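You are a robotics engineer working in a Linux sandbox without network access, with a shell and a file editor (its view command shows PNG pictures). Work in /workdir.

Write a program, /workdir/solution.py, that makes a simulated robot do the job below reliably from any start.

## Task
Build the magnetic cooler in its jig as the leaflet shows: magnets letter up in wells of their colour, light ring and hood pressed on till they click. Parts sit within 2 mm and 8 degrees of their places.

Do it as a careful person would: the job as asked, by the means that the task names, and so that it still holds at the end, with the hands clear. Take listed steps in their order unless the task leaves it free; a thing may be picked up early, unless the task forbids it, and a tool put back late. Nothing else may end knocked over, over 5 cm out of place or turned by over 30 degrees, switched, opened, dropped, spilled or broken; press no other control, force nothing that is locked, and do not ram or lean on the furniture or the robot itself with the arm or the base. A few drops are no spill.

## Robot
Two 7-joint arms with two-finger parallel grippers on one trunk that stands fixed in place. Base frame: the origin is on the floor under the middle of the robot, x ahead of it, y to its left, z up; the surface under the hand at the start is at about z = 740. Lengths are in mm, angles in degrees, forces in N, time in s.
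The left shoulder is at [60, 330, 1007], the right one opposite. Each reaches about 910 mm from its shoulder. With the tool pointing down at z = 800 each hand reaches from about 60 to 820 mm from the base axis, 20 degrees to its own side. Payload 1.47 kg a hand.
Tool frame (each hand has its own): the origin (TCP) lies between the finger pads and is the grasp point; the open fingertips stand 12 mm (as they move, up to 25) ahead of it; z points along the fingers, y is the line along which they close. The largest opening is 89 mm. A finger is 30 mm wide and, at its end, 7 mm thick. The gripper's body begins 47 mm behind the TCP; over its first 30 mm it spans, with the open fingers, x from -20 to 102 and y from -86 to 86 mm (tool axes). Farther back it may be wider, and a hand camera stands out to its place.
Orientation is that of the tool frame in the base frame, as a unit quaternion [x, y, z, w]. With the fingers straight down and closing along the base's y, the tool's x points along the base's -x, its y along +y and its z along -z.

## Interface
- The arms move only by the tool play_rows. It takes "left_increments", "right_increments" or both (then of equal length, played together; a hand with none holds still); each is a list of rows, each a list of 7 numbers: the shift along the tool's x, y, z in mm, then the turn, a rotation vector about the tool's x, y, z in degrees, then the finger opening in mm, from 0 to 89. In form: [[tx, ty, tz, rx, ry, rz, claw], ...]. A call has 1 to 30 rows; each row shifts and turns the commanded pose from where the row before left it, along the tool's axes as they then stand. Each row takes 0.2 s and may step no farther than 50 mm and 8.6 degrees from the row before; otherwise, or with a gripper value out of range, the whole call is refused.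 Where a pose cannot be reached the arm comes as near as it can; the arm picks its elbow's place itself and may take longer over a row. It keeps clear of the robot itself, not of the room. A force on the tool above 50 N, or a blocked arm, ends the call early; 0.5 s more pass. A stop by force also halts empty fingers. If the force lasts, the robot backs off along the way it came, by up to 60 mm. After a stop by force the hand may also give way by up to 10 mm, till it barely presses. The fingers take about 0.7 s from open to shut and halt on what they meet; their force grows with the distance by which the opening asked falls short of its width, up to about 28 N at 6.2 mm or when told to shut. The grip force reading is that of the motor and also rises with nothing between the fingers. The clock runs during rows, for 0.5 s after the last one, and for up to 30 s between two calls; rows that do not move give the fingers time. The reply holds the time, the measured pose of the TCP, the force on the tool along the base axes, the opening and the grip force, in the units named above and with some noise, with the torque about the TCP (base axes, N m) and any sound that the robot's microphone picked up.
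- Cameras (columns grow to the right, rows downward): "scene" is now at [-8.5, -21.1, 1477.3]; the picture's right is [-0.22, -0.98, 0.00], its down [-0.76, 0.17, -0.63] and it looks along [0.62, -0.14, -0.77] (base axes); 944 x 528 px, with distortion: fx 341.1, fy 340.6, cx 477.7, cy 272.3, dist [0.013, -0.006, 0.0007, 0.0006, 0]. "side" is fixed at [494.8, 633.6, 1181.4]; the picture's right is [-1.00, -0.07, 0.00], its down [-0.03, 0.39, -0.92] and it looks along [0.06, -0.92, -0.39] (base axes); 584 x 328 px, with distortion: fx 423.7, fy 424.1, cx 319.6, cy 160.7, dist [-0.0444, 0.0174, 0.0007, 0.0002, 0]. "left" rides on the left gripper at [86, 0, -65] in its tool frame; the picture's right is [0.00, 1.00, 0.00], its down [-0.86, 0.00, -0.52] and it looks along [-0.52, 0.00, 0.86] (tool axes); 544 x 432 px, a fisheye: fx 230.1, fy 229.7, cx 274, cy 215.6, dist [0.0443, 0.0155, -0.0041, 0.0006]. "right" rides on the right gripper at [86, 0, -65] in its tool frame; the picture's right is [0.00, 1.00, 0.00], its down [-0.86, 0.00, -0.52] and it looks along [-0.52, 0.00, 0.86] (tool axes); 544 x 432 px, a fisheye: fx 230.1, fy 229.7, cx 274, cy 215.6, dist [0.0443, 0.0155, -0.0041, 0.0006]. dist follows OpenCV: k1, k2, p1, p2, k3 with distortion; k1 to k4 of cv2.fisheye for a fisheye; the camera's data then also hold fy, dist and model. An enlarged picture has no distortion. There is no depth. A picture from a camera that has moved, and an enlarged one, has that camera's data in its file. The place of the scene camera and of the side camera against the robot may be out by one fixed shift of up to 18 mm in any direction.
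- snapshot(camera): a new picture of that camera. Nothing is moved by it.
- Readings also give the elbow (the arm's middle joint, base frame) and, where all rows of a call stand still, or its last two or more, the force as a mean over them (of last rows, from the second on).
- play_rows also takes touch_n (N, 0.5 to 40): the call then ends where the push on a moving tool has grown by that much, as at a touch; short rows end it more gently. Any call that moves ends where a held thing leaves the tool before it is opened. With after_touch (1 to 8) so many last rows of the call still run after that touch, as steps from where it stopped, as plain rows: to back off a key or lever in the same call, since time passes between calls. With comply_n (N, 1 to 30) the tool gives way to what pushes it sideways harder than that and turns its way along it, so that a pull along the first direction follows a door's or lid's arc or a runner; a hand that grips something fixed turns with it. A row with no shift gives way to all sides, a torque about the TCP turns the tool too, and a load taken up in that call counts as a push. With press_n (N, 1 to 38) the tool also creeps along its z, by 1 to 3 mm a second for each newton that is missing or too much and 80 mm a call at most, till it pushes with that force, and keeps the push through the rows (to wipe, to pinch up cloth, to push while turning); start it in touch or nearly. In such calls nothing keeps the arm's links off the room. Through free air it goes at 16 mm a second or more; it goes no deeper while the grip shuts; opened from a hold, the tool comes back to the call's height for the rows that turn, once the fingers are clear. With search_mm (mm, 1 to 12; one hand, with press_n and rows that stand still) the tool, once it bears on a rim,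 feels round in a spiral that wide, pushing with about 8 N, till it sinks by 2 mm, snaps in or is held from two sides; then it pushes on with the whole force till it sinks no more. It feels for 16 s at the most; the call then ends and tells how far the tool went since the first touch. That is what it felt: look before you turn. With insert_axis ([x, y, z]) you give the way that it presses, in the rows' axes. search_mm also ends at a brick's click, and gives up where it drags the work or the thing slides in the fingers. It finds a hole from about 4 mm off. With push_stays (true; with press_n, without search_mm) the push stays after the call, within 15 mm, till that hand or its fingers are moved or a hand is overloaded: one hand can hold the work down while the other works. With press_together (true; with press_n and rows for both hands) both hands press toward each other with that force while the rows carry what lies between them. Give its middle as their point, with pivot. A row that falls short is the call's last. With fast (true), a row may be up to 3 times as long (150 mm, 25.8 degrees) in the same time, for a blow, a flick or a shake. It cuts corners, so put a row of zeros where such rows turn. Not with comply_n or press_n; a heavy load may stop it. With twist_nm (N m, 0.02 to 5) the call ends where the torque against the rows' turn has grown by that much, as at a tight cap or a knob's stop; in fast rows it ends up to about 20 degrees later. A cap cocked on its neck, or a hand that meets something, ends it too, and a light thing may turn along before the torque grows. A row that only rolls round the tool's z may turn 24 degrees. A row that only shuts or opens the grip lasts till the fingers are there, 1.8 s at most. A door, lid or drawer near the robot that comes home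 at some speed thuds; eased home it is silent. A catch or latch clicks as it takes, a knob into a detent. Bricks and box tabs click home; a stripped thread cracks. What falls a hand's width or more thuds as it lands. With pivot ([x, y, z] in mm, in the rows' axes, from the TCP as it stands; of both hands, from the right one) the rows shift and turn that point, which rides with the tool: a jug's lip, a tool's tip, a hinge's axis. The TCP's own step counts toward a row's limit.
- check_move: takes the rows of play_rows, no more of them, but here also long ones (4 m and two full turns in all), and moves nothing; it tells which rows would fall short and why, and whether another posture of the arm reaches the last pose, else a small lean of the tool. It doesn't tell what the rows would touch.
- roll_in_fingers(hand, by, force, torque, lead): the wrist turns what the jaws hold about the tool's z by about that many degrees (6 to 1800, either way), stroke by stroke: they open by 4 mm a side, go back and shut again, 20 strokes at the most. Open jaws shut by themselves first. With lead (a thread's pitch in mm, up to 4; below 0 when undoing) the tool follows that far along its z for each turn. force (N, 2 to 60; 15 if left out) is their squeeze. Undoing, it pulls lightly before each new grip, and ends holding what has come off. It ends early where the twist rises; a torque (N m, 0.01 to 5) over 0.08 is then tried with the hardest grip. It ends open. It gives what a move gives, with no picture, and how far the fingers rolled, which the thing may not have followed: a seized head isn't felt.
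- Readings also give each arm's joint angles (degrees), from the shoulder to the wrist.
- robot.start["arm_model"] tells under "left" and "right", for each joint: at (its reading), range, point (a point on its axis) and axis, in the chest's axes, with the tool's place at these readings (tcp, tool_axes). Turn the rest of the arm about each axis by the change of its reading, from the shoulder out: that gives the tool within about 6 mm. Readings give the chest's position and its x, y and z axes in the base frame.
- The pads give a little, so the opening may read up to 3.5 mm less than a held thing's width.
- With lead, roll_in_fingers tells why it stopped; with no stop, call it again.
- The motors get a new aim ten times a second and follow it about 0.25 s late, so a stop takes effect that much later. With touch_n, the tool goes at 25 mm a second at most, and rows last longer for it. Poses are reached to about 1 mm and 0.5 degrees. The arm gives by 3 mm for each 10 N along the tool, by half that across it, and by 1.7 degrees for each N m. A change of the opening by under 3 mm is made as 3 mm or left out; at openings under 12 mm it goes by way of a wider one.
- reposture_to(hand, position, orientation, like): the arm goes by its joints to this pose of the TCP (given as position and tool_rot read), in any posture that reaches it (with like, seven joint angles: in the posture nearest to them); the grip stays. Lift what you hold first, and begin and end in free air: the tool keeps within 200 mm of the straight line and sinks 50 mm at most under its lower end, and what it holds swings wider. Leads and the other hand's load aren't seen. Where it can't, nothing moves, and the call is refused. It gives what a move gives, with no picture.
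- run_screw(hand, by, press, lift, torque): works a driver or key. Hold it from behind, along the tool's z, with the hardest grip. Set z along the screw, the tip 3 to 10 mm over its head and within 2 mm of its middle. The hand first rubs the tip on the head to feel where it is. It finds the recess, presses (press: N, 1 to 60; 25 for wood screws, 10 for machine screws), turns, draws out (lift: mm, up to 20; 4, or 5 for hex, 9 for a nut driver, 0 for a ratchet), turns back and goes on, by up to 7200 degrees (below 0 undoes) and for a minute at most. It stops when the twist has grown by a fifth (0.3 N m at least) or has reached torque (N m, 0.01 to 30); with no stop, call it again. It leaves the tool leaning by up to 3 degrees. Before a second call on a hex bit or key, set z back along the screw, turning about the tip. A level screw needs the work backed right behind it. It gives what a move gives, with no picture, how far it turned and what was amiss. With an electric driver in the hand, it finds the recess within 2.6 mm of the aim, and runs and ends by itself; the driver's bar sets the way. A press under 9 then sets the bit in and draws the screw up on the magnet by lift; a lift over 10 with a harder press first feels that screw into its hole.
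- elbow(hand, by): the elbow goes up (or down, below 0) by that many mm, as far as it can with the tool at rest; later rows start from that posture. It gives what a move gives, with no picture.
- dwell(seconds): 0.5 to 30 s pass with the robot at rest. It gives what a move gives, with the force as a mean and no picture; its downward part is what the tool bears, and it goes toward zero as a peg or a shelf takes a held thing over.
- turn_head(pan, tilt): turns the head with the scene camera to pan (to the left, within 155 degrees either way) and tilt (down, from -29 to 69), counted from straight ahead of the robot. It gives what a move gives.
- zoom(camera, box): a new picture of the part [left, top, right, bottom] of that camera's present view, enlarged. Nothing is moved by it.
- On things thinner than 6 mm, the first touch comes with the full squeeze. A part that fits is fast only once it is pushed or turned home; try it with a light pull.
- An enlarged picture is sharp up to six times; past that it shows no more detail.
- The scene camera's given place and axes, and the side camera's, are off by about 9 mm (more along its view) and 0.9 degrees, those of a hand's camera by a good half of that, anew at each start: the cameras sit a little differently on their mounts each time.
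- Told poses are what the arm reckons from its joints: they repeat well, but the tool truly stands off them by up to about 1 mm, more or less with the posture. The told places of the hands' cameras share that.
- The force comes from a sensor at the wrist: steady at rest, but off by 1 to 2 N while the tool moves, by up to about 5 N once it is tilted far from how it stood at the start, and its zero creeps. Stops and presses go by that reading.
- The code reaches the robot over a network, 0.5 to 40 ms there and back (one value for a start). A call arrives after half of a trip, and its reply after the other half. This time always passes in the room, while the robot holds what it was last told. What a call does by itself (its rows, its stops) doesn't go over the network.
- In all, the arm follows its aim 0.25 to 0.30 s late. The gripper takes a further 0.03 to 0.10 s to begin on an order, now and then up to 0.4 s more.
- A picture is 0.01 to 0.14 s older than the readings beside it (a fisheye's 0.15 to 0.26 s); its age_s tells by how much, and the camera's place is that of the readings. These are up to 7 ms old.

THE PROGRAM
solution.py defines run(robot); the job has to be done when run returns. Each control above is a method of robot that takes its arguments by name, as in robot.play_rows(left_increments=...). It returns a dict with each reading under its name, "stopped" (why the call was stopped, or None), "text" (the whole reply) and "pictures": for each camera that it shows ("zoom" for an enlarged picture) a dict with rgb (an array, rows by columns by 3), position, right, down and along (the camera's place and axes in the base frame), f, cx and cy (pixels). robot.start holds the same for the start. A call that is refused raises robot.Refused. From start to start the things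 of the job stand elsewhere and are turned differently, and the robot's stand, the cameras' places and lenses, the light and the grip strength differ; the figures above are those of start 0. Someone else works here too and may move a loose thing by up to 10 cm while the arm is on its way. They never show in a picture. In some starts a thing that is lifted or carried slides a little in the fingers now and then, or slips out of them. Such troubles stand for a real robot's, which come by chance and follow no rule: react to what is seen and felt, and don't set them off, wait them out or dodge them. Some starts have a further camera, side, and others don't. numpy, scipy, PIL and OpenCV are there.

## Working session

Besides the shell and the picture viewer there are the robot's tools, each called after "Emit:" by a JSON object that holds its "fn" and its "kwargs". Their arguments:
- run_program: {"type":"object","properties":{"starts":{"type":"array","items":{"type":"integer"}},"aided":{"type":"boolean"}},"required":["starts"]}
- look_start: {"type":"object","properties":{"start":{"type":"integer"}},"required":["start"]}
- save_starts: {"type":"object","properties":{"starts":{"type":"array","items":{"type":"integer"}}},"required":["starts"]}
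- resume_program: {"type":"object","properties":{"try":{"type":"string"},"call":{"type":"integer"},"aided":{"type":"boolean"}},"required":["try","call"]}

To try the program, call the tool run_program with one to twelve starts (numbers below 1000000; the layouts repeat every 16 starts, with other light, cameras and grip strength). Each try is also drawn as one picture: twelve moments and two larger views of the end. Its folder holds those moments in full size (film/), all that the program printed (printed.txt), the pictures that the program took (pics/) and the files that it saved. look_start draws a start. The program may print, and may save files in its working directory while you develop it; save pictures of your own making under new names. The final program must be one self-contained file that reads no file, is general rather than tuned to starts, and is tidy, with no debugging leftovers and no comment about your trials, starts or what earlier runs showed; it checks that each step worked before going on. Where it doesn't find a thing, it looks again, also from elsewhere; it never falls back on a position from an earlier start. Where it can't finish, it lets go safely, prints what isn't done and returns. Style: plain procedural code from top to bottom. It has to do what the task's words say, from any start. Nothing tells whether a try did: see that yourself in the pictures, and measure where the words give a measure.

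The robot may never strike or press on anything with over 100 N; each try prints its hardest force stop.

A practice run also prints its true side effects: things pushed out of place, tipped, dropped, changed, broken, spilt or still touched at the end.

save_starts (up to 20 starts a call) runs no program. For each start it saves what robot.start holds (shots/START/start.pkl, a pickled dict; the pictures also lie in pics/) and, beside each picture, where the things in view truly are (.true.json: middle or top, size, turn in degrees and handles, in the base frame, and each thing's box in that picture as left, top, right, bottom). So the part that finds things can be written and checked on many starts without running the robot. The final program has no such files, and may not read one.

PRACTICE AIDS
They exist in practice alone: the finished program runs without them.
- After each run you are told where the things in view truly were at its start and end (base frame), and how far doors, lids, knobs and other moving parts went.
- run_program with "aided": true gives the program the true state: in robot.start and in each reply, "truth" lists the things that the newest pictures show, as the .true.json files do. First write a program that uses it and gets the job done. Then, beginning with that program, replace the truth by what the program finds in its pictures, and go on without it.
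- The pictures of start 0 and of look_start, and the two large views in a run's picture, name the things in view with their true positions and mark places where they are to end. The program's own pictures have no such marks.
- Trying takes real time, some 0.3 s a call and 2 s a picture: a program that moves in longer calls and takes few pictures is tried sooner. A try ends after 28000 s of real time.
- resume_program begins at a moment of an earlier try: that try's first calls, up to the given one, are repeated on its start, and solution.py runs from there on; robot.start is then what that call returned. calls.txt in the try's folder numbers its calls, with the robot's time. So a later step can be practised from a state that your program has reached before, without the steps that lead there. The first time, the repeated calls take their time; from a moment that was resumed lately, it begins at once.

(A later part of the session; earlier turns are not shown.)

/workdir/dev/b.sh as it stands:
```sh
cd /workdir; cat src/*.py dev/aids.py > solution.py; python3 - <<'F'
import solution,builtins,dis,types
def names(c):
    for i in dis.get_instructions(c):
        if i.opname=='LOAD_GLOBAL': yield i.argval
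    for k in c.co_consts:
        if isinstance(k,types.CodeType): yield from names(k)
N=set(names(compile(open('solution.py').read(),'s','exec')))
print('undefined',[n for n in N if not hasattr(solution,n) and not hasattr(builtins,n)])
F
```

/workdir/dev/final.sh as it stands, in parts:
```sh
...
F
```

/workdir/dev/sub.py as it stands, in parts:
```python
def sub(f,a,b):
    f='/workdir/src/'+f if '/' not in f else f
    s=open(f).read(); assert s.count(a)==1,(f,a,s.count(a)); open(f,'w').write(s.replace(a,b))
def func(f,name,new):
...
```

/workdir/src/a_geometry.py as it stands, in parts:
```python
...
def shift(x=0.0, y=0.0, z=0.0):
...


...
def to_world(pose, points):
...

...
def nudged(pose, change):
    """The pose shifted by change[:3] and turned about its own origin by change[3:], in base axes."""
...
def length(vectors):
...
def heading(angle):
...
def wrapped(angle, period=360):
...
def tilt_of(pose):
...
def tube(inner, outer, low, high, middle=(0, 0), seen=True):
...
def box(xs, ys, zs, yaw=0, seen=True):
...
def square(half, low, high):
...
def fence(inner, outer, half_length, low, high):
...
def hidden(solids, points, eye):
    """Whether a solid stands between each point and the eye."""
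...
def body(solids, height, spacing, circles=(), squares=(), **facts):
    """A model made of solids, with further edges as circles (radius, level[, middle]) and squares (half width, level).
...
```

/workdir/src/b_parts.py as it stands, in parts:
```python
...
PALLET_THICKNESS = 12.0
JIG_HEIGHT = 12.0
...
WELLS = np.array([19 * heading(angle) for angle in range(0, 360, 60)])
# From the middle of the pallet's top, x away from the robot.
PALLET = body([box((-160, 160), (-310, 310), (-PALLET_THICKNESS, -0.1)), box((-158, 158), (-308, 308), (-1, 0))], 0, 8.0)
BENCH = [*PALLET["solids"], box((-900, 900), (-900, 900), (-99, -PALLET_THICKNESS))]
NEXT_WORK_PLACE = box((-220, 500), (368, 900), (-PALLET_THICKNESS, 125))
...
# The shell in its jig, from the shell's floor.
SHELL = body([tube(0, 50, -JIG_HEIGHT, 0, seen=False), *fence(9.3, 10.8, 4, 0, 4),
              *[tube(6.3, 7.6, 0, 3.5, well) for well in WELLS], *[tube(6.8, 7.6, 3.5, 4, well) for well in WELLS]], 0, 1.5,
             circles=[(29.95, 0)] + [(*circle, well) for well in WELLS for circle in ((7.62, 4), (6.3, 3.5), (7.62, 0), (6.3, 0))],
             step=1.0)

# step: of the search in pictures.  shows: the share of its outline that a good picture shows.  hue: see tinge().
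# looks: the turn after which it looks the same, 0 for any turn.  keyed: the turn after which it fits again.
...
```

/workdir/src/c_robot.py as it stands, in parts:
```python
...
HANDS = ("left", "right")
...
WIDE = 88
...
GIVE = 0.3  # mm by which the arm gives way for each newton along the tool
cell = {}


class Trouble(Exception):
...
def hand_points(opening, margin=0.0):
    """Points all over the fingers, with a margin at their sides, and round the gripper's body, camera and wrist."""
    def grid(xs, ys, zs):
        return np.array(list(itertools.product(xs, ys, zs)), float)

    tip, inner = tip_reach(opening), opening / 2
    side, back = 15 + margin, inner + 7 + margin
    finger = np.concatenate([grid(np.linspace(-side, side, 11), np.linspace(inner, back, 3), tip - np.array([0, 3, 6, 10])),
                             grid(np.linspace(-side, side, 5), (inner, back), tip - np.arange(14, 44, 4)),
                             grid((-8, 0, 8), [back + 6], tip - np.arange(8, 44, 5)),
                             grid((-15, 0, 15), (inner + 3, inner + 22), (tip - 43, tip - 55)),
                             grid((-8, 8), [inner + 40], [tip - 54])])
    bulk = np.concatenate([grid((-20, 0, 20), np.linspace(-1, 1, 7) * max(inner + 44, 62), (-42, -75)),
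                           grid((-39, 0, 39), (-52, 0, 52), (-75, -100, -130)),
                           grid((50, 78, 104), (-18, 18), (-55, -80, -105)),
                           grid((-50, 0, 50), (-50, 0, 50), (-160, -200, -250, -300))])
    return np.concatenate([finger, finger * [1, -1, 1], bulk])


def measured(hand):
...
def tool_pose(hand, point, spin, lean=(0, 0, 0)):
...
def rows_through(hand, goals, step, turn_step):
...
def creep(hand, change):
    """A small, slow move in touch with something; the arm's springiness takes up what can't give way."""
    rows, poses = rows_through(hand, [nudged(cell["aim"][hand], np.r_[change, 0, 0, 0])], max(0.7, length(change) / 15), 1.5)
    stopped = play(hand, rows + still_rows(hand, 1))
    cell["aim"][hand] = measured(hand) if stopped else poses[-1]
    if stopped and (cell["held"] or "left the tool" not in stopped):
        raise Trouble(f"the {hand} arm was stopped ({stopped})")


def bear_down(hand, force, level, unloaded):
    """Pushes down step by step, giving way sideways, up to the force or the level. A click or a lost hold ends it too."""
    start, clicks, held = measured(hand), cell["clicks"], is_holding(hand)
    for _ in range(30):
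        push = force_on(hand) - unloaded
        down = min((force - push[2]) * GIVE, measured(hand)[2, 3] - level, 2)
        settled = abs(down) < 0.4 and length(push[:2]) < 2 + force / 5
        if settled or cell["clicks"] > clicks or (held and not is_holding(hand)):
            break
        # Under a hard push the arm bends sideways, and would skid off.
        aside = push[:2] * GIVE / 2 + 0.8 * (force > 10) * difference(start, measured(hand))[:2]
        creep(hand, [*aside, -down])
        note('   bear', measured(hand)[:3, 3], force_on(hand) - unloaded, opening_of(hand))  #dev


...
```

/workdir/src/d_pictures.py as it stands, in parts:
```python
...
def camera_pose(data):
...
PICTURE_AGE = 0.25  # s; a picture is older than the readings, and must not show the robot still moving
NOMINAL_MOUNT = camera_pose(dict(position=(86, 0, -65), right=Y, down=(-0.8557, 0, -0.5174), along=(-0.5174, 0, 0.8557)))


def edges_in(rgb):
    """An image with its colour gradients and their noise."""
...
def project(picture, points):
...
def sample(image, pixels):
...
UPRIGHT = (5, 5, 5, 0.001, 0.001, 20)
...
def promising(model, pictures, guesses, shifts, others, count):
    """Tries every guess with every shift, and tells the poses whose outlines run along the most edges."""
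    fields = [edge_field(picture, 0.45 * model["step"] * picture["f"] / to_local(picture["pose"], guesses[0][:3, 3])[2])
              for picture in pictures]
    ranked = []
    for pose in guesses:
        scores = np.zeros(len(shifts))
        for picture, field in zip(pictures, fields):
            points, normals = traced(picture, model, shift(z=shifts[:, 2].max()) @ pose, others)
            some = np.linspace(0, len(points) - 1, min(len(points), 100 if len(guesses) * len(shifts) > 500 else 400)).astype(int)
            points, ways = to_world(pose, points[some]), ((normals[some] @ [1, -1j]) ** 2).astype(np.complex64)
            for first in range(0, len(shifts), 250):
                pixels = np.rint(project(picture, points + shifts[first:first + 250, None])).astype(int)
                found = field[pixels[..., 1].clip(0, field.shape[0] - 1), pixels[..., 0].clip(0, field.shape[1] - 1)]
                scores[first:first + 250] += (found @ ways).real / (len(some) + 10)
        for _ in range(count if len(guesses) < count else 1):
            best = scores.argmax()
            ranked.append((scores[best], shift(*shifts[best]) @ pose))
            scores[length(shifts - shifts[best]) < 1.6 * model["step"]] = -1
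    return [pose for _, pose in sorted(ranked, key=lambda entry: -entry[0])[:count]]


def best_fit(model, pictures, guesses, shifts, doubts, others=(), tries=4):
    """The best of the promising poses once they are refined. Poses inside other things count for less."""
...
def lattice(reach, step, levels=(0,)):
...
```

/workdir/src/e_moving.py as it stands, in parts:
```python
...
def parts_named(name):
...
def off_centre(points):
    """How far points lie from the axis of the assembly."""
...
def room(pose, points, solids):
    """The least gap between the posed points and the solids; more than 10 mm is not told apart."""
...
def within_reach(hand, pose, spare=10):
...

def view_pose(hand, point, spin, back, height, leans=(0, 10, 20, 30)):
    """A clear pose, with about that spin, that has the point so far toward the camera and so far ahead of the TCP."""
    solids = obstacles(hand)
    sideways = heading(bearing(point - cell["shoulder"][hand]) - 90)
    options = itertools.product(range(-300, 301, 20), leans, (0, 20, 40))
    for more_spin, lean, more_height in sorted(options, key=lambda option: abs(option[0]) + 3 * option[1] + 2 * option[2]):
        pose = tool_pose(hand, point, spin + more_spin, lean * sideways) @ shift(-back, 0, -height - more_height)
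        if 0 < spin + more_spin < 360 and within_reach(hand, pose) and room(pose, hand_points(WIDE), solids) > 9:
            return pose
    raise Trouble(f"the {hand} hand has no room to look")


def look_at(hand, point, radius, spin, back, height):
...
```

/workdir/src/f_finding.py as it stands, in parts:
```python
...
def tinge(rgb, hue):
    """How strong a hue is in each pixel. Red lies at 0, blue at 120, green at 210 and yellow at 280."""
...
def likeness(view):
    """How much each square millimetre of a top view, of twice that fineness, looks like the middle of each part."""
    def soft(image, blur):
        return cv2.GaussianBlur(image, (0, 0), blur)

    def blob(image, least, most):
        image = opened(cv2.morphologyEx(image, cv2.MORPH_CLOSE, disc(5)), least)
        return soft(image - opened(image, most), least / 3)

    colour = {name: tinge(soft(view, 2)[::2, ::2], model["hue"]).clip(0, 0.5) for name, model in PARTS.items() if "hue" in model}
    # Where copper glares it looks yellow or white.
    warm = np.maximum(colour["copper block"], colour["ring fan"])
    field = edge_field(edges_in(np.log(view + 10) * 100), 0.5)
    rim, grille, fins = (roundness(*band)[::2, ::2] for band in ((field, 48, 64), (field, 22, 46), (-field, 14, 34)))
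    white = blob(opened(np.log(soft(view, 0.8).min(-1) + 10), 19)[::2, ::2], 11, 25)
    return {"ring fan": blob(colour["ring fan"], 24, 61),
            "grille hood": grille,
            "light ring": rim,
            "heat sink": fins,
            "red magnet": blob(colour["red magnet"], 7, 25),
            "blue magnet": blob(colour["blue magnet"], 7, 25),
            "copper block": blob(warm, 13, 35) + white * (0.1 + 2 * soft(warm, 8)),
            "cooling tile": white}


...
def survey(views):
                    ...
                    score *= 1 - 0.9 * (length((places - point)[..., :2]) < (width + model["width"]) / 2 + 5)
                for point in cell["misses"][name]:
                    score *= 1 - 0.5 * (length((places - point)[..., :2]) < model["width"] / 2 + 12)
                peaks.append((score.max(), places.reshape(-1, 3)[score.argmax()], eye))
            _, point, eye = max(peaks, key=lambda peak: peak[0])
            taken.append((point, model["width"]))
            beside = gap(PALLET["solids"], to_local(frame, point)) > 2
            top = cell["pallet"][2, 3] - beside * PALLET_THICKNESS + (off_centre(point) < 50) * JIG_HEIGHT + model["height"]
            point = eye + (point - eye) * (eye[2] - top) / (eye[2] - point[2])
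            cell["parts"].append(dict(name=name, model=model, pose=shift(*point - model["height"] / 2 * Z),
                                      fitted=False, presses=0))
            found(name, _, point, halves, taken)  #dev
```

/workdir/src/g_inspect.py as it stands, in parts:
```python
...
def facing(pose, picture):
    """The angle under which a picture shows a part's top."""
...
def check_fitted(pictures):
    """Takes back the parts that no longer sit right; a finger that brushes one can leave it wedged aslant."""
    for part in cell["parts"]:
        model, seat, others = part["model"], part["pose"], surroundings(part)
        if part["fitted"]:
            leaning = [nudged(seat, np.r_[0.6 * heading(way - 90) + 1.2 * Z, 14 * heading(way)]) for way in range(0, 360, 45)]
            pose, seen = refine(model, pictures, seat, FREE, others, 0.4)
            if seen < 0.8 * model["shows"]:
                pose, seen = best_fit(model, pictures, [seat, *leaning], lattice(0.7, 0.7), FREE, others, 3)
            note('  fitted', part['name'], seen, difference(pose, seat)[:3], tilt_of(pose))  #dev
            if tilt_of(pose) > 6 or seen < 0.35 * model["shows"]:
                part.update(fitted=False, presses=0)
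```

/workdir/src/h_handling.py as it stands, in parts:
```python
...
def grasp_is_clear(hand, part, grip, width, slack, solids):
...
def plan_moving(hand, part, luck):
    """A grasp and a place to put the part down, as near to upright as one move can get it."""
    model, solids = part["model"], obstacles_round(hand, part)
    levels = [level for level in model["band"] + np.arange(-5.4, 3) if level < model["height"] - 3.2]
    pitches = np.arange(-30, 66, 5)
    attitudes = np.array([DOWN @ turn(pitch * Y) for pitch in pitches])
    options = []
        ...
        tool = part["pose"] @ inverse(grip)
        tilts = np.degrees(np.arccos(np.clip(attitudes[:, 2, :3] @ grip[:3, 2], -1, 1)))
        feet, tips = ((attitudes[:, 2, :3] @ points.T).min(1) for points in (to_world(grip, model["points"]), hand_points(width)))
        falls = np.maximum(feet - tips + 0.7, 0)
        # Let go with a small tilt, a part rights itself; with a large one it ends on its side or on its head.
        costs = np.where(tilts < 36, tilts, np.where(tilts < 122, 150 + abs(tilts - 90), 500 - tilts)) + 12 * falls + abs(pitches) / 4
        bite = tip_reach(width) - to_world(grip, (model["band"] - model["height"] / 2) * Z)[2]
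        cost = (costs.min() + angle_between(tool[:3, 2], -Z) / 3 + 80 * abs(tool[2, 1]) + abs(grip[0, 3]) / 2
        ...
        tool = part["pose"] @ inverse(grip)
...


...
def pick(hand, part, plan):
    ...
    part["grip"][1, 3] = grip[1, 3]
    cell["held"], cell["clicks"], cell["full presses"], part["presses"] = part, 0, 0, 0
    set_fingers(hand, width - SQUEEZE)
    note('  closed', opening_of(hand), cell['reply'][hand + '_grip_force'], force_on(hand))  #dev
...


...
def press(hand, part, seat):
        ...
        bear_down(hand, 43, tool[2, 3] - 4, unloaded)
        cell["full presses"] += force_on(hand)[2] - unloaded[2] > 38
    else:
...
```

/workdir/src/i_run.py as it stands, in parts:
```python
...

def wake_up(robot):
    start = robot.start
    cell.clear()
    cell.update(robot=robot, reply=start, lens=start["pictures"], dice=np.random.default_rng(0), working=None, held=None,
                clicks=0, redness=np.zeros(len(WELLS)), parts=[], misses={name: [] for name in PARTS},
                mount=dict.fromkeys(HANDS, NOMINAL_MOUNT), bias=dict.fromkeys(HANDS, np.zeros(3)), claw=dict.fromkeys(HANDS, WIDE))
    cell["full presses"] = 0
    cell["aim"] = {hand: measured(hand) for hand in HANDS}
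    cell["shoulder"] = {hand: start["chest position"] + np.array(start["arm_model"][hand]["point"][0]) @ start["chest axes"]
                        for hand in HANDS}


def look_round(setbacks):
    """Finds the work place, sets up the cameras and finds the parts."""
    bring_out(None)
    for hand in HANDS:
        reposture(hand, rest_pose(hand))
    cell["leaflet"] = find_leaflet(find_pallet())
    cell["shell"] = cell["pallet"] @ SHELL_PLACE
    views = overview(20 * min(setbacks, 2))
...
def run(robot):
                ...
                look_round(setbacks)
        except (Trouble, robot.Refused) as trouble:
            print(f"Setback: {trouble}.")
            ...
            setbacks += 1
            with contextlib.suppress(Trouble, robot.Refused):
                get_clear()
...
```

```bash
cd /workdir && cp -r src /tmp/src_before && cd dev && PYTHONPATH=. python3 - <<'E'
from sub import *
def L(f,d):
    p='/workdir/src/'+f;s=open(p).read().split('\n')
    for k in sorted(d,key=lambda k:-(k if isinstance(k,int) else k[0])):
        a,b=(k,k) if isinstance(k,int) else k
        s[a-1:b]=d[k].strip('\n').split('\n')
    open(p,'w').write('\n'.join(s))
L('b_parts.py',{
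12:'''PALLET = body([box((-160, 160), (-310, 310), (-PALLET_THICKNESS, -0.1)),
               box((-158, 158), (-308, 308), (-1, 0))], 0, 8.0)''',
(20,23):'''SHELL = body(
    [tube(0, 50, -JIG_HEIGHT, 0, seen=False), *fence(9.3, 10.8, 4, 0, 4),
     *[tube(6.3, 7.6, 0, 3.5, well) for well in WELLS], *[tube(6.8, 7.6, 3.5, 4, well) for well in WELLS]], 0, 1.5,
    circles=[(29.95, 0),
             *[(*circle, well) for well in WELLS for circle in ((7.62, 4), (6.3, 3.5), (7.62, 0), (6.3, 0))]],
    step=1.0)''',
(25,66):'''# The parts, in the leaflet's order. Each is told by its solids and edges, and by these facts.
# To find it:
#   step     the step of the search in pictures
#   shows    the share of its outline that a good picture shows
#   hue      its colour; see tinge()
#   looks    the turn after which it looks the same, 0 for any turn
#   marks    where only marks tell its top from its foot, how far they reach from the middle
# To hold it:
#   width    between the fingers
#   band     the middle of what the fingers bear on, above its foot
#   holds    the ways to hold it for fitting: its offset along the tool's x, and the fingertips' level above its foot
# To fit it:
#   seat     the level of its foot above the shell's floor
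#   rim      how much higher it stands if it misses its seat
#   caught   the height below which its seat has it
#   drops    how far it has yet to go when the fingers meet its neighbours
#   feels    how far to feel round for its seat
#   keyed    the turn after which it fits again
#   pressed  the fingertips' opening and level as they press it till it clicks
MAGNET = body(
    [tube(0, 6, 0.7, 9.65), tube(0, 5.3, 0, 10, seen=False)], 10, 0.7,
    circles=[(5.65, 10), (6, 9.65), (6, 0.7), (5.3, 0)],
    step=1.0, shows=0.8, looks=0, marks=3.4, width=12, band=5, holds=[(0, 4.9), (12.5, 4.9), (-12.5, 4.9)],
    seat=0, rim=4, caught=2, feels=[0.8])
PARTS = {
    "red magnet": dict(MAGNET, hue=0, count=3),
    "blue magnet": dict(MAGNET, hue=120, count=3),
    "copper block": body(
        [square(9, 0.3, 10), *[dict(wall, seen=False) for wall in fence(8.05, 9, 9, 9.9, 11.5)]], 11.5, 1.0,
        squares=[(9, 9.8), (9, 11.5), (8.05, 11.5), (7.75, 10)],
        step=1.2, shows=0.66, hue=312, looks=90, marks=7.9, width=18, band=5.75, holds=[(0, 7.6)],
        seat=0, rim=4, caught=3.05, drops=2.4, feels=[1.0, 1.6]),
    "cooling tile": body(
        [square(7.5, 0.35, 3.9)], 4, 0.8,
        step=1.0, shows=0.85, looks=90, width=15, band=2, holds=[(0, 0.6)],
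        seat=10, rim=1.5, caught=1.15, drops=0.9, feels=[0.8]),
    "light ring": body(
        [tube(26.85, 30, 1, 8), tube(27.7, 30, 0, 1), tube(25.9, 28.1, 8, 11.2), tube(25.9, 27.25, 11.2, 12)], 12, 2.5,
        circles=[(25.9, 12), (27.25, 12), (28.1, 11.2), (28.1, 8), (30.05, 8), (30.05, 0), (26.85, 1), (25.9, 8)],
        step=1.6, shows=0.63, looks=0, width=60, band=4, holds=[(0, 2.2)],
        seat=-0.5, rim=4.5, caught=2.9, feels=[1.5], pressed=(56, 8)),
    "heat sink": body(
        [tube(0, 22, 2.5, 4.4), tube(0, 7, 4.4, 13.2, seen=False), tube(0, 2, 13.2, 20), *fence(7.8, 11, 11, 0, 2.5),
         *[box((7, 22), (-0.5, 0.5), (4.4, 12.5), yaw) for yaw in range(0, 360, 15)]], 21, 3.0,
        circles=[(22.05, 2.65), (21.9, 4.4), (6.75, 13.45), (2.02, 20), (1, 21)],
        step=1.6, shows=0.68, looks=15, width=44, band=7.5, holds=[(0, 3.0)],
        seat=11.5, rim=2.5, caught=0.8, feels=[0.9, 1.5], keyed=90),
    "ring fan": body(
        [tube(20.6, 22, 0, 8), tube(2.25, 9, 0, 8, seen=False), tube(9, 20.6, 1, 7, seen=False)], 8, 1.5,
        circles=[(22, 8), (22, 0), (20.6, 8), (9, 8), (2.25, 8)],
        step=1.6, shows=0.9, hue=283, looks=0, width=44, band=4, holds=[(0, 1.5)],
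        seat=25, rim=7.5, caught=3, feels=[1.2, 2.2]),
    "grille hood": body(
        [tube(26.4, 30, 0, 28), tube(0, 6.8, 26, 28), *[tube(r, r + 1.95, 26, 28) for r in (10.5, 15.5, 20.5)],
         *[box((6.8, 26.4), (-1, 1), (26, 28), yaw) for yaw in range(0, 360, 60)]], 28, 3.0,
        circles=[(30, 0)] + [(r, 28) for r in (6.8, 10.5, 12.45, 15.5, 17.45, 20.5, 22.45, 26.4, 30)],
        step=1.6, shows=0.76, looks=60, width=60, band=14, holds=[(0, 9.0)],
        seat=8.7, rim=4, caught=2.7, feels=[1.5], pressed=(18, 28)),
}'''})
sub('c_robot.py','''    finger = np.concatenate([grid(np.linspace(-side, side, 11), np.linspace(inner, back, 3), tip - np.array([0, 3, 6, 10])),
                             grid(np.linspace(-side, side, 5), (inner, back), tip - np.arange(14, 44, 4)),
                             grid((-8, 0, 8), [back + 6], tip - np.arange(8, 44, 5)),
                             grid((-15, 0, 15), (inner + 3, inner + 22), (tip - 43, tip - 55)),
                             grid((-8, 8), [inner + 40], [tip - 54])])
    bulk = np.concatenate([grid((-20, 0, 20), np.linspace(-1, 1, 7) * max(inner + 44, 62), (-42, -75)),
                           grid((-39, 0, 39), (-52, 0, 52), (-75, -100, -130)),
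                           grid((50, 78, 104), (-18, 18), (-55, -80, -105)),
                           grid((-50, 0, 50), (-50, 0, 50), (-160, -200, -250, -300))])
''','''    finger = np.concatenate([
        grid(np.linspace(-side, side, 11), np.linspace(inner, back, 3), tip - np.array([0, 3, 6, 10])),
        grid(np.linspace(-side, side, 5), (inner, back), tip - np.arange(14, 44, 4)),
        grid((-8, 0, 8), [back + 6], tip - np.arange(8, 44, 5)),
        grid((-15, 0, 15), (inner + 3, inner + 22), (tip - 43, tip - 55)),
        grid((-8, 8), [inner + 40], [tip - 54])])
    bulk = np.concatenate([
        grid((-20, 0, 20), np.linspace(-1, 1, 7) * max(inner + 44, 62), (-42, -75)),
        grid((-39, 0, 39), (-52, 0, 52), (-75, -100, -130)),
        grid((50, 78, 104), (-18, 18), (-55, -80, -105)),
        grid((-50, 0, 50), (-50, 0, 50), (-160, -200, -250, -300))])
''')
sub('c_robot.py','''    rows, poses = rows_through(hand, [nudged(cell["aim"][hand], np.r_[change, 0, 0, 0])], max(0.7, length(change) / 15), 1.5)
''','''    goal = nudged(cell["aim"][hand], np.r_[change, 0, 0, 0])
    rows, poses = rows_through(hand, [goal], max(0.7, length(change) / 15), 1.5)
''')
sub('c_robot.py','"""Pushes down step by step, giving way sideways, up to the force or the level. A click or a lost hold ends it too."""','"""Pushes down in steps, giving way sideways, to the force or the level, or till a click or a lost hold."""')
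sub('c_robot.py','cell = {}\n','cell = {}  # what is known of the robot and its work place; see wake_up()\n')
L('d_pictures.py',{
12:'''NOMINAL_MOUNT = camera_pose(dict(position=(86, 0, -65), right=Y,
                                 down=(-0.8557, 0, -0.5174), along=(-0.5174, 0, 0.8557)))''',
19:'''    grain = np.median(np.hypot(length(slopes[0]), length(slopes[1]))[::3, ::3])
    return dict(rgb=rgb, slopes=slopes, grain=max(grain, 0.3))''',
(24,25):'''    picture = edges_in(np.asarray(data["rgb"], np.float32))
    picture.update(f=data["f"], middle=np.array([data["cx"], data["cy"]]), pose=camera_pose(data), fingers=[])''',
92:'''    clearness = np.clip(peak / picture["grain"] / 2.5 - 0.5, 0, 1)
    return offsets, clearness * np.sqrt(peak / (peak.max(1, keepdims=True) + 1e-6))''',
157:'''    real, imaginary = (cv2.GaussianBlur(half, (0, 0), blur) for half in (field.real, field.imag))
    return (real + 1j * imaginary).astype(np.complex64)''',
169:'''            some = np.linspace(0, len(points) - 1, min(len(points), most_points)).astype(int)'''})
sub('d_pictures.py','''    ranked = []
''','''    ranked, most_points = [], 100 if len(guesses) * len(shifts) > 500 else 400
''')
L('e_moving.py',{(100,101):'''    options = sorted(itertools.product(range(-300, 301, 20), leans, (0, 20, 40)),
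                     key=lambda option: abs(option[0]) + 3 * option[1] + 2 * option[2])
    for more_spin, lean, more_height in options:'''})
sub('e_moving.py',', leans=(0, 10, 20, 30)):','):')
sub('e_moving.py','20), leans, (0','20), (0, 10, 20, 30), (0')
L('f_finding.py',{
(93,95):'''    ring, scores = (np.abs(offsets) >= inner) & (np.abs(offsets) <= outer), []
    for sector in range(8):
        band = ring & (np.angle(offsets, deg=True) % 360 // 45 == sector)''',
110:'''    colour = {name: tinge(soft(view, 2)[::2, ::2], model["hue"]).clip(0, 0.5)
              for name, model in PARTS.items() if "hue" in model}''',
165:'''            foot = cell["pallet"][2, 3] - beside * PALLET_THICKNESS + (off_centre(point) < 50) * JIG_HEIGHT'''})
sub('f_finding.py','(eye[2] - top)','(eye[2] - foot - model["height"])')
L('g_inspect.py',{
45:'''    red, blue = (tinge(colours, PARTS[name]["hue"]) for name in ("red magnet", "blue magnet"))
    cell["redness"] += np.median(red - blue, 1)''',
49:'''    """Finds how the hand's camera sits, from views round the shell and a touch on the jig. Tells the shell's place."""''',
53:'''        spin = spin if hand == "right" else 360 - spin
        picture = look_at(hand, shell[:3, 3], 36 if sightings else 55, spin, back, height)''',
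70:'''    """Notes where the assembly stands, as it has play in the jig. Tells how much too high the pictures put it."""''',
118:'''    covered = hidden([*others, *picture["fingers"]], points, picture["pose"][:3, 3]).mean()
    if facing(pose, picture) > 66 or covered > 0.03:''',
145:'''    points = to_world(pose, 0.8 * model["points"])
    colours = [sample(picture["rgb"], project(picture, points)[None]) for picture in pictures]''',
174:'''        fits = [(pose, seen), best_fit(model, pictures, turned, lattice(0, 1), UPRIGHT, others, 2)]
        pose, seen = max(fits, key=lambda fit: fit[1])''',
210:'''            leaning = [nudged(seat, np.r_[0.6 * heading(way - 90) + 1.2 * Z, 14 * heading(way)])
                       for way in range(0, 360, 45)]'''})
L('h_handling.py',{
(27,30):'''    shut, wide = hand_points(width, slack - 1), hand_points(width + 2 * slack, slack - 1)
    return (within_reach(hand, tool, 14) and room(tool, shut, solids) > 0.2
            and all(room(tool @ shift(z=-back), wide, solids) > 0.2 for back in (0, 8, 20)))''',
122:'''        feet, tips = ((attitudes[:, 2, :3] @ points.T).min(1)
                      for points in (to_world(grip, model["points"]), hand_points(width)))''',
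125:'''        costs = np.where(tilts < 36, tilts, np.where(tilts < 122, 150 + abs(tilts - 90), 500 - tilts))
        costs += 12 * falls + abs(pitches) / 4''',
130:'''    options.sort(key=lambda option: option[0])
    clear = (option for option in options if grasp_is_clear(hand, part, *option[1:4], solids))''',
213:'''    """Lowers the hand to about that level. On a rim it feels round, first that way. Tells whether it sank in."""''',
(274,276):'''    options = sorted(itertools.product(lattice(0 if slack else 4, 2), range(25, 340, 5)),
                     key=lambda option: 50 * length(option[0]) + abs(wrapped(option[1] - spin)))
    tools = (tool_pose(hand, middle + offset, each) for offset, each in options)'''})
sub('h_handling.py','''    cell["held"], cell["clicks"], cell["full presses"], part["presses"] = part, 0, 0, 0
''','''    part["presses"] = 0
    cell.update(held=part, clicks=0, full_presses=0)
''')
sub('h_handling.py','cell["full presses"] +=','cell["full_presses"] +=')
L('i_run.py',{
23:'''    aside, high, tilt = length(error[:2]), error[2], tilt_of(part["pose"])''',
27:'''        if cell["clicks"]:
            home = near and high < 0.6 + 0.4 * part["presses"]
        else:
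            home = near and high < 0.5 and cell["full_presses"] > 2''',
(29,30):'''        twist = abs(error[5]) * (model["looks"] == 90)
        near = aside < 3.5 and tilt < 36 and twist < 6 and part["presses"] < 3
        home = (aside < 1.8 + 0.2 * luck and high < min(model["rim"] / 2, 1.3) + 0.2 * luck
                and tilt < 3 + luck and twist < 5)''',
43:'''    loose = [part for part in parts_named(name) if not part["fitted"]]
    part = min(loose, key=lambda part: off_centre(part["pose"][:3, 3]))''',
(120,121):'''    fitted = [part["name"] for part in cell["parts"] if part["fitted"]]
    return [name for name, model in PARTS.items() for _ in range(model.get("count", 1) - fitted.count(name))]'''})
func('i_run.py','wake_up','''
def wake_up(robot):
    start = robot.start
    cell.clear()
    cell.update(
        robot=robot, reply=start, lens=start["pictures"], dice=np.random.default_rng(0),
        working=None,  # the hand that is out over the pallet
        held=None,  # the part in its fingers
        clicks=0, full_presses=0,  # since the last part was picked up
        parts=[],
        misses={name: [] for name in PARTS},  # where a part was looked for in vain
        redness=np.zeros(len(WELLS)),
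        mount=dict.fromkeys(HANDS, NOMINAL_MOUNT),  # each camera's pose on its tool
        bias=dict.fromkeys(HANDS, np.zeros(3)),  # added to each arm's told position
        claw=dict.fromkeys(HANDS, WIDE))  # the opening last asked for
    cell["aim"] = {hand: measured(hand) for hand in HANDS}
    cell["shoulder"] = {hand: start["chest position"] + np.dot(arm["point"][0], start["chest axes"])
                        for hand, arm in start["arm_model"].items() if hand in HANDS}
''')
sub('i_run.py','''    wake_up(robot)
    fewest''','''    wake_up(robot)
    troubles = (Trouble, robot.Refused, ValueError, cv2.error)  # the last two: a picture with nothing to fit to
    fewest''')
s=open('/workdir/src/i_run.py').read()
s=s.replace('except (Trouble, robot.Refused) as trouble','except troubles as trouble').replace('suppress(Trouble, robot.Refused)','suppress(*troubles)')
open('/workdir/src/i_run.py','w').write(s)
E
cd ..; bash dev/final.sh; diff -r /tmp/src_before src | grep '^[<>]' | grep -v b_parts | awk 'NR>85' | cut -c1-130 | grep -v "grid(" | head -150
```

```text
undefined []
unused globals []
1640 lines; long: 0
<     rows, poses = rows_through(hand, [nudged(cell["aim"][hand], np.r_[change, 0, 0, 0])], max(0.7, length(change) / 15), 1.5)
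>     goal = nudged(cell["aim"][hand], np.r_[change, 0, 0, 0])
>     rows, poses = rows_through(hand, [goal], max(0.7, length(change) / 15), 1.5)
<     """Pushes down step by step, giving way sideways, up to the force or the level. A click or a lost hold ends it too."""
>     """Pushes down in steps, giving way sideways, to the force or the level, or till a click or a lost hold."""
< NOMINAL_MOUNT = camera_pose(dict(position=(86, 0, -65), right=Y, down=(-0.8557, 0, -0.5174), along=(-0.5174, 0, 0.8557)))
> NOMINAL_MOUNT = camera_pose(dict(position=(86, 0, -65), right=Y,
>                                  down=(-0.8557, 0, -0.5174), along=(-0.5174, 0, 0.8557)))
<     return dict(rgb=rgb, slopes=slopes, grain=max(np.median(np.hypot(length(slopes[0]), length(slopes[1]))[::3, ::3]), 0.3))
>     grain = np.median(np.hypot(length(slopes[0]), length(slopes[1]))[::3, ::3])
>     return dict(rgb=rgb, slopes=slopes, grain=max(grain, 0.3))
<     picture = dict(edges_in(np.asarray(data["rgb"], np.float32)), f=data["f"], middle=np.array([data["cx"], data["cy"]]),
<                    pose=camera_pose(data), fingers=[])
>     picture = edges_in(np.asarray(data["rgb"], np.float32))
>     picture.update(f=data["f"], middle=np.array([data["cx"], data["cy"]]), pose=camera_pose(data), fingers=[])
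<     return offsets, np.clip(peak / picture["grain"] / 2.5 - 0.5, 0, 1) * np.sqrt(peak / (peak.max(1, keepdims=True) + 1e-6))
>     clearness = np.clip(peak / picture["grain"] / 2.5 - 0.5, 0, 1)
>     return offsets, clearness * np.sqrt(peak / (peak.max(1, keepdims=True) + 1e-6))
<     return (cv2.GaussianBlur(field.real, (0, 0), blur) + 1j * cv2.GaussianBlur(field.imag, (0, 0), blur)).astype(np.complex64)
>     real, imaginary = (cv2.GaussianBlur(half, (0, 0), blur) for half in (field.real, field.imag))
>     return (real + 1j * imaginary).astype(np.complex64)
<     ranked = []
>     ranked, most_points = [], 100 if len(guesses) * len(shifts) > 500 else 400
<             some = np.linspace(0, len(points) - 1, min(len(points), 100 if len(guesses) * len(shifts) > 500 else 400)).astype(in
>             some = np.linspace(0, len(points) - 1, min(len(points), most_points)).astype(int)
< def view_pose(hand, point, spin, back, height, leans=(0, 10, 20, 30)):
> def view_pose(hand, point, spin, back, height):
<     options = itertools.product(range(-300, 301, 20), leans, (0, 20, 40))
<     for more_spin, lean, more_height in sorted(options, key=lambda option: abs(option[0]) + 3 * option[1] + 2 * option[2]):
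>     options = sorted(itertools.product(range(-300, 301, 20), (0, 10, 20, 30), (0, 20, 40)),
>                      key=lambda option: abs(option[0]) + 3 * option[1] + 2 * option[2])
>     for more_spin, lean, more_height in options:
<     scores = []
>     ring, scores = (np.abs(offsets) >= inner) & (np.abs(offsets) <= outer), []
<         band = (np.abs(offsets) >= inner) & (np.abs(offsets) <= outer) & (np.angle(offsets, deg=True) % 360 // 45 == sector)
>         band = ring & (np.angle(offsets, deg=True) % 360 // 45 == sector)
<     colour = {name: tinge(soft(view, 2)[::2, ::2], model["hue"]).clip(0, 0.5) for name, model in PARTS.items() if "hue" in model
>     colour = {name: tinge(soft(view, 2)[::2, ::2], model["hue"]).clip(0, 0.5)
>               for name, model in PARTS.items() if "hue" in model}
<             top = cell["pallet"][2, 3] - beside * PALLET_THICKNESS + (off_centre(point) < 50) * JIG_HEIGHT + model["height"]
<             point = eye + (point - eye) * (eye[2] - top) / (eye[2] - point[2])
>             foot = cell["pallet"][2, 3] - beside * PALLET_THICKNESS + (off_centre(point) < 50) * JIG_HEIGHT
>             point = eye + (point - eye) * (eye[2] - foot - model["height"]) / (eye[2] - point[2])
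<     cell["redness"] += np.median(tinge(colours, PARTS["red magnet"]["hue"]) - tinge(colours, PARTS["blue magnet"]["hue"]), 1)
>     red, blue = (tinge(colours, PARTS[name]["hue"]) for name in ("red magnet", "blue magnet"))
>     cell["redness"] += np.median(red - blue, 1)
<     """Finds out how the hand's camera sits, from views all round the shell and a touch on the jig. Tells the shell's place."""
>     """Finds how the hand's camera sits, from views round the shell and a touch on the jig. Tells the shell's place."""
<         picture = look_at(hand, shell[:3, 3], 36 if sightings else 55, spin if hand == "right" else 360 - spin, back, height)
>         spin = spin if hand == "right" else 360 - spin
>         picture = look_at(hand, shell[:3, 3], 36 if sightings else 55, spin, back, height)
<     """Notes where the pictures put the assembly, which has some play in the jig. Tells how much too high they put it."""
>     """Notes where the assembly stands, as it has play in the jig. Tells how much too high the pictures put it."""
<     if facing(pose, picture) > 66 or hidden([*others, *picture["fingers"]], points, picture["pose"][:3, 3]).mean() > 0.03:
>     covered = hidden([*others, *picture["fingers"]], points, picture["pose"][:3, 3]).mean()
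>     if facing(pose, picture) > 66 or covered > 0.03:
<     colours = [sample(picture["rgb"], project(picture, to_world(pose, 0.8 * model["points"]))[None]) for picture in pictures]
>     points = to_world(pose, 0.8 * model["points"])
>     colours = [sample(picture["rgb"], project(picture, points)[None]) for picture in pictures]
<         pose, seen = max((pose, seen), best_fit(model, pictures, turned, lattice(0, 1), UPRIGHT, others, 2), key=lambda fit: fit
>         fits = [(pose, seen), best_fit(model, pictures, turned, lattice(0, 1), UPRIGHT, others, 2)]
>         pose, seen = max(fits, key=lambda fit: fit[1])
<             leaning = [nudged(seat, np.r_[0.6 * heading(way - 90) + 1.2 * Z, 14 * heading(way)]) for way in range(0, 360, 45)]
>             leaning = [nudged(seat, np.r_[0.6 * heading(way - 90) + 1.2 * Z, 14 * heading(way)])
>                        for way in range(0, 360, 45)]
<     margin = slack - 1
<     return (within_reach(hand, tool, 14)
<             and room(tool, hand_points(width, margin), solids) > 0.2
<             and all(room(tool @ shift(z=-back), hand_points(width + 2 * slack, margin), solids) > 0.2 for back in (0, 8, 20)))
>     shut, wide = hand_points(width, slack - 1), hand_points(width + 2 * slack, slack - 1)
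>     return (within_reach(hand, tool, 14) and room(tool, shut, solids) > 0.2
>             and all(room(tool @ shift(z=-back), wide, solids) > 0.2 for back in (0, 8, 20)))
<         feet, tips = ((attitudes[:, 2, :3] @ points.T).min(1) for points in (to_world(grip, model["points"]), hand_points(width)
>         feet, tips = ((attitudes[:, 2, :3] @ points.T).min(1)
>                       for points in (to_world(grip, model["points"]), hand_points(width)))
<         costs = np.where(tilts < 36, tilts, np.where(tilts < 122, 150 + abs(tilts - 90), 500 - tilts)) + 12 * falls + abs(pitche
>         costs = np.where(tilts < 36, tilts, np.where(tilts < 122, 150 + abs(tilts - 90), 500 - tilts))
>         costs += 12 * falls + abs(pitches) / 4
<     clear = (option for option in sorted(options, key=lambda option: option[0]) if grasp_is_clear(hand, part, *option[1:4], soli
>     options.sort(key=lambda option: option[0])
>     clear = (option for option in options if grasp_is_clear(hand, part, *option[1:4], solids))
<     cell["held"], cell["clicks"], cell["full presses"], part["presses"] = part, 0, 0, 0
>     part["presses"] = 0
>     cell.update(held=part, clicks=0, full_presses=0)
<     """Lowers the hand to about that level. On a rim it feels round, first that way, till it sinks. Tells whether it did."""
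>     """Lowers the hand to about that level. On a rim it feels round, first that way. Tells whether it sank in."""
<     options = itertools.product(lattice(0 if slack else 4, 2), range(25, 340, 5))
<     tools = (tool_pose(hand, middle + offset, each)
<              for offset, each in sorted(options, key=lambda option: 50 * length(option[0]) + abs(wrapped(option[1] - spin))))
>     options = sorted(itertools.product(lattice(0 if slack else 4, 2), range(25, 340, 5)),
>                      key=lambda option: 50 * length(option[0]) + abs(wrapped(option[1] - spin)))
>     tools = (tool_pose(hand, middle + offset, each) for offset, each in options)
<         cell["full presses"] += force_on(hand)[2] - unloaded[2] > 38
>         cell["full_presses"] += force_on(hand)[2] - unloaded[2] > 38
<     aside, high, tilt, twist = length(error[:2]), error[2], tilt_of(part["pose"]), abs(error[5]) * (model["looks"] == 90)
>     aside, high, tilt = length(error[:2]), error[2], tilt_of(part["pose"])
<         home = near and (high < 0.6 + 0.4 * part["presses"] if cell["clicks"] else high < 0.5 and cell["full presses"] > 2)
>         if cell["clicks"]:
>             home = near and high < 0.6 + 0.4 * part["presses"]
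>         else:
>             home = near and high < 0.5 and cell["full_presses"] > 2
>         twist = abs(error[5]) * (model["looks"] == 90)
<         home = aside < 1.8 + 0.2 * luck and high < min(model["rim"] / 2, 1.3) + 0.2 * luck and tilt < 3 + luck and twist < 5
>         home = (aside < 1.8 + 0.2 * luck and high < min(model["rim"] / 2, 1.3) + 0.2 * luck
>                 and tilt < 3 + luck and twist < 5)
<     part = min((part for part in parts_named(name) if not part["fitted"]), key=lambda part: off_centre(part["pose"][:3, 3]))
>     loose = [part for part in parts_named(name) if not part["fitted"]]
>     part = min(loose, key=lambda part: off_centre(part["pose"][:3, 3]))
<     cell.update(robot=robot, reply=start, lens=start["pictures"], dice=np.random.default_rng(0), working=None, held=None,
<                 clicks=0, redness=np.zeros(len(WELLS)), parts=[], misses={name: [] for name in PARTS},
<                 mount=dict.fromkeys(HANDS, NOMINAL_MOUNT), bias=dict.fromkeys(HANDS, np.zeros(3)), claw=dict.fromkeys(HANDS, WID
<     cell["full presses"] = 0
>     cell.update(
>         robot=robot, reply=start, lens=start["pictures"], dice=np.random.default_rng(0),
>         working=None,  # the hand that is out over the pallet
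>         held=None,  # the part in its fingers
>         clicks=0, full_presses=0,  # since the last part was picked up
>         parts=[],
>         misses={name: [] for name in PARTS},  # where a part was looked for in vain
>         redness=np.zeros(len(WELLS)),
>         mount=dict.fromkeys(HANDS, NOMINAL_MOUNT),  # each camera's pose on its tool
>         bias=dict.fromkeys(HANDS, np.zeros(3)),  # added to each arm's told position
>         claw=dict.fromkeys(HANDS, WIDE))  # the opening last asked for
<     cell["shoulder"] = {hand: start["chest position"] + np.array(start["arm_model"][hand]["point"][0]) @ start["chest axes"]
<                         for hand in HANDS}
>     cell["shoulder"] = {hand: start["chest position"] + np.dot(arm["point"][0], start["chest axes"])
>                         for hand, arm in start["arm_model"].items() if hand in HANDS}
<     missing = {name: model.get("count", 1) - sum(part["fitted"] for part in parts_named(name)) for name, model in PARTS.items()}
<     return [name for name in PARTS for _ in range(missing[name])]
>     fitted = [part["name"] for part in cell["parts"] if part["fitted"]]
>     return [name for name, model in PARTS.items() for _ in range(model.get("count", 1) - fitted.count(name))]
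>     troubles = (Trouble, robot.Refused, ValueError, cv2.error)  # the last two: a picture with nothing to fit to
<         except (Trouble, robot.Refused) as trouble:
>         except troubles as trouble:
<             with contextlib.suppress(Trouble, robot.Refused):
>             with contextlib.suppress(*troubles):
<     with contextlib.suppress(Trouble, robot.Refused):
>     with contextlib.suppress(*troubles):
```

```bash
cd /workdir && bash dev/b.sh
```

```text
undefined []
```

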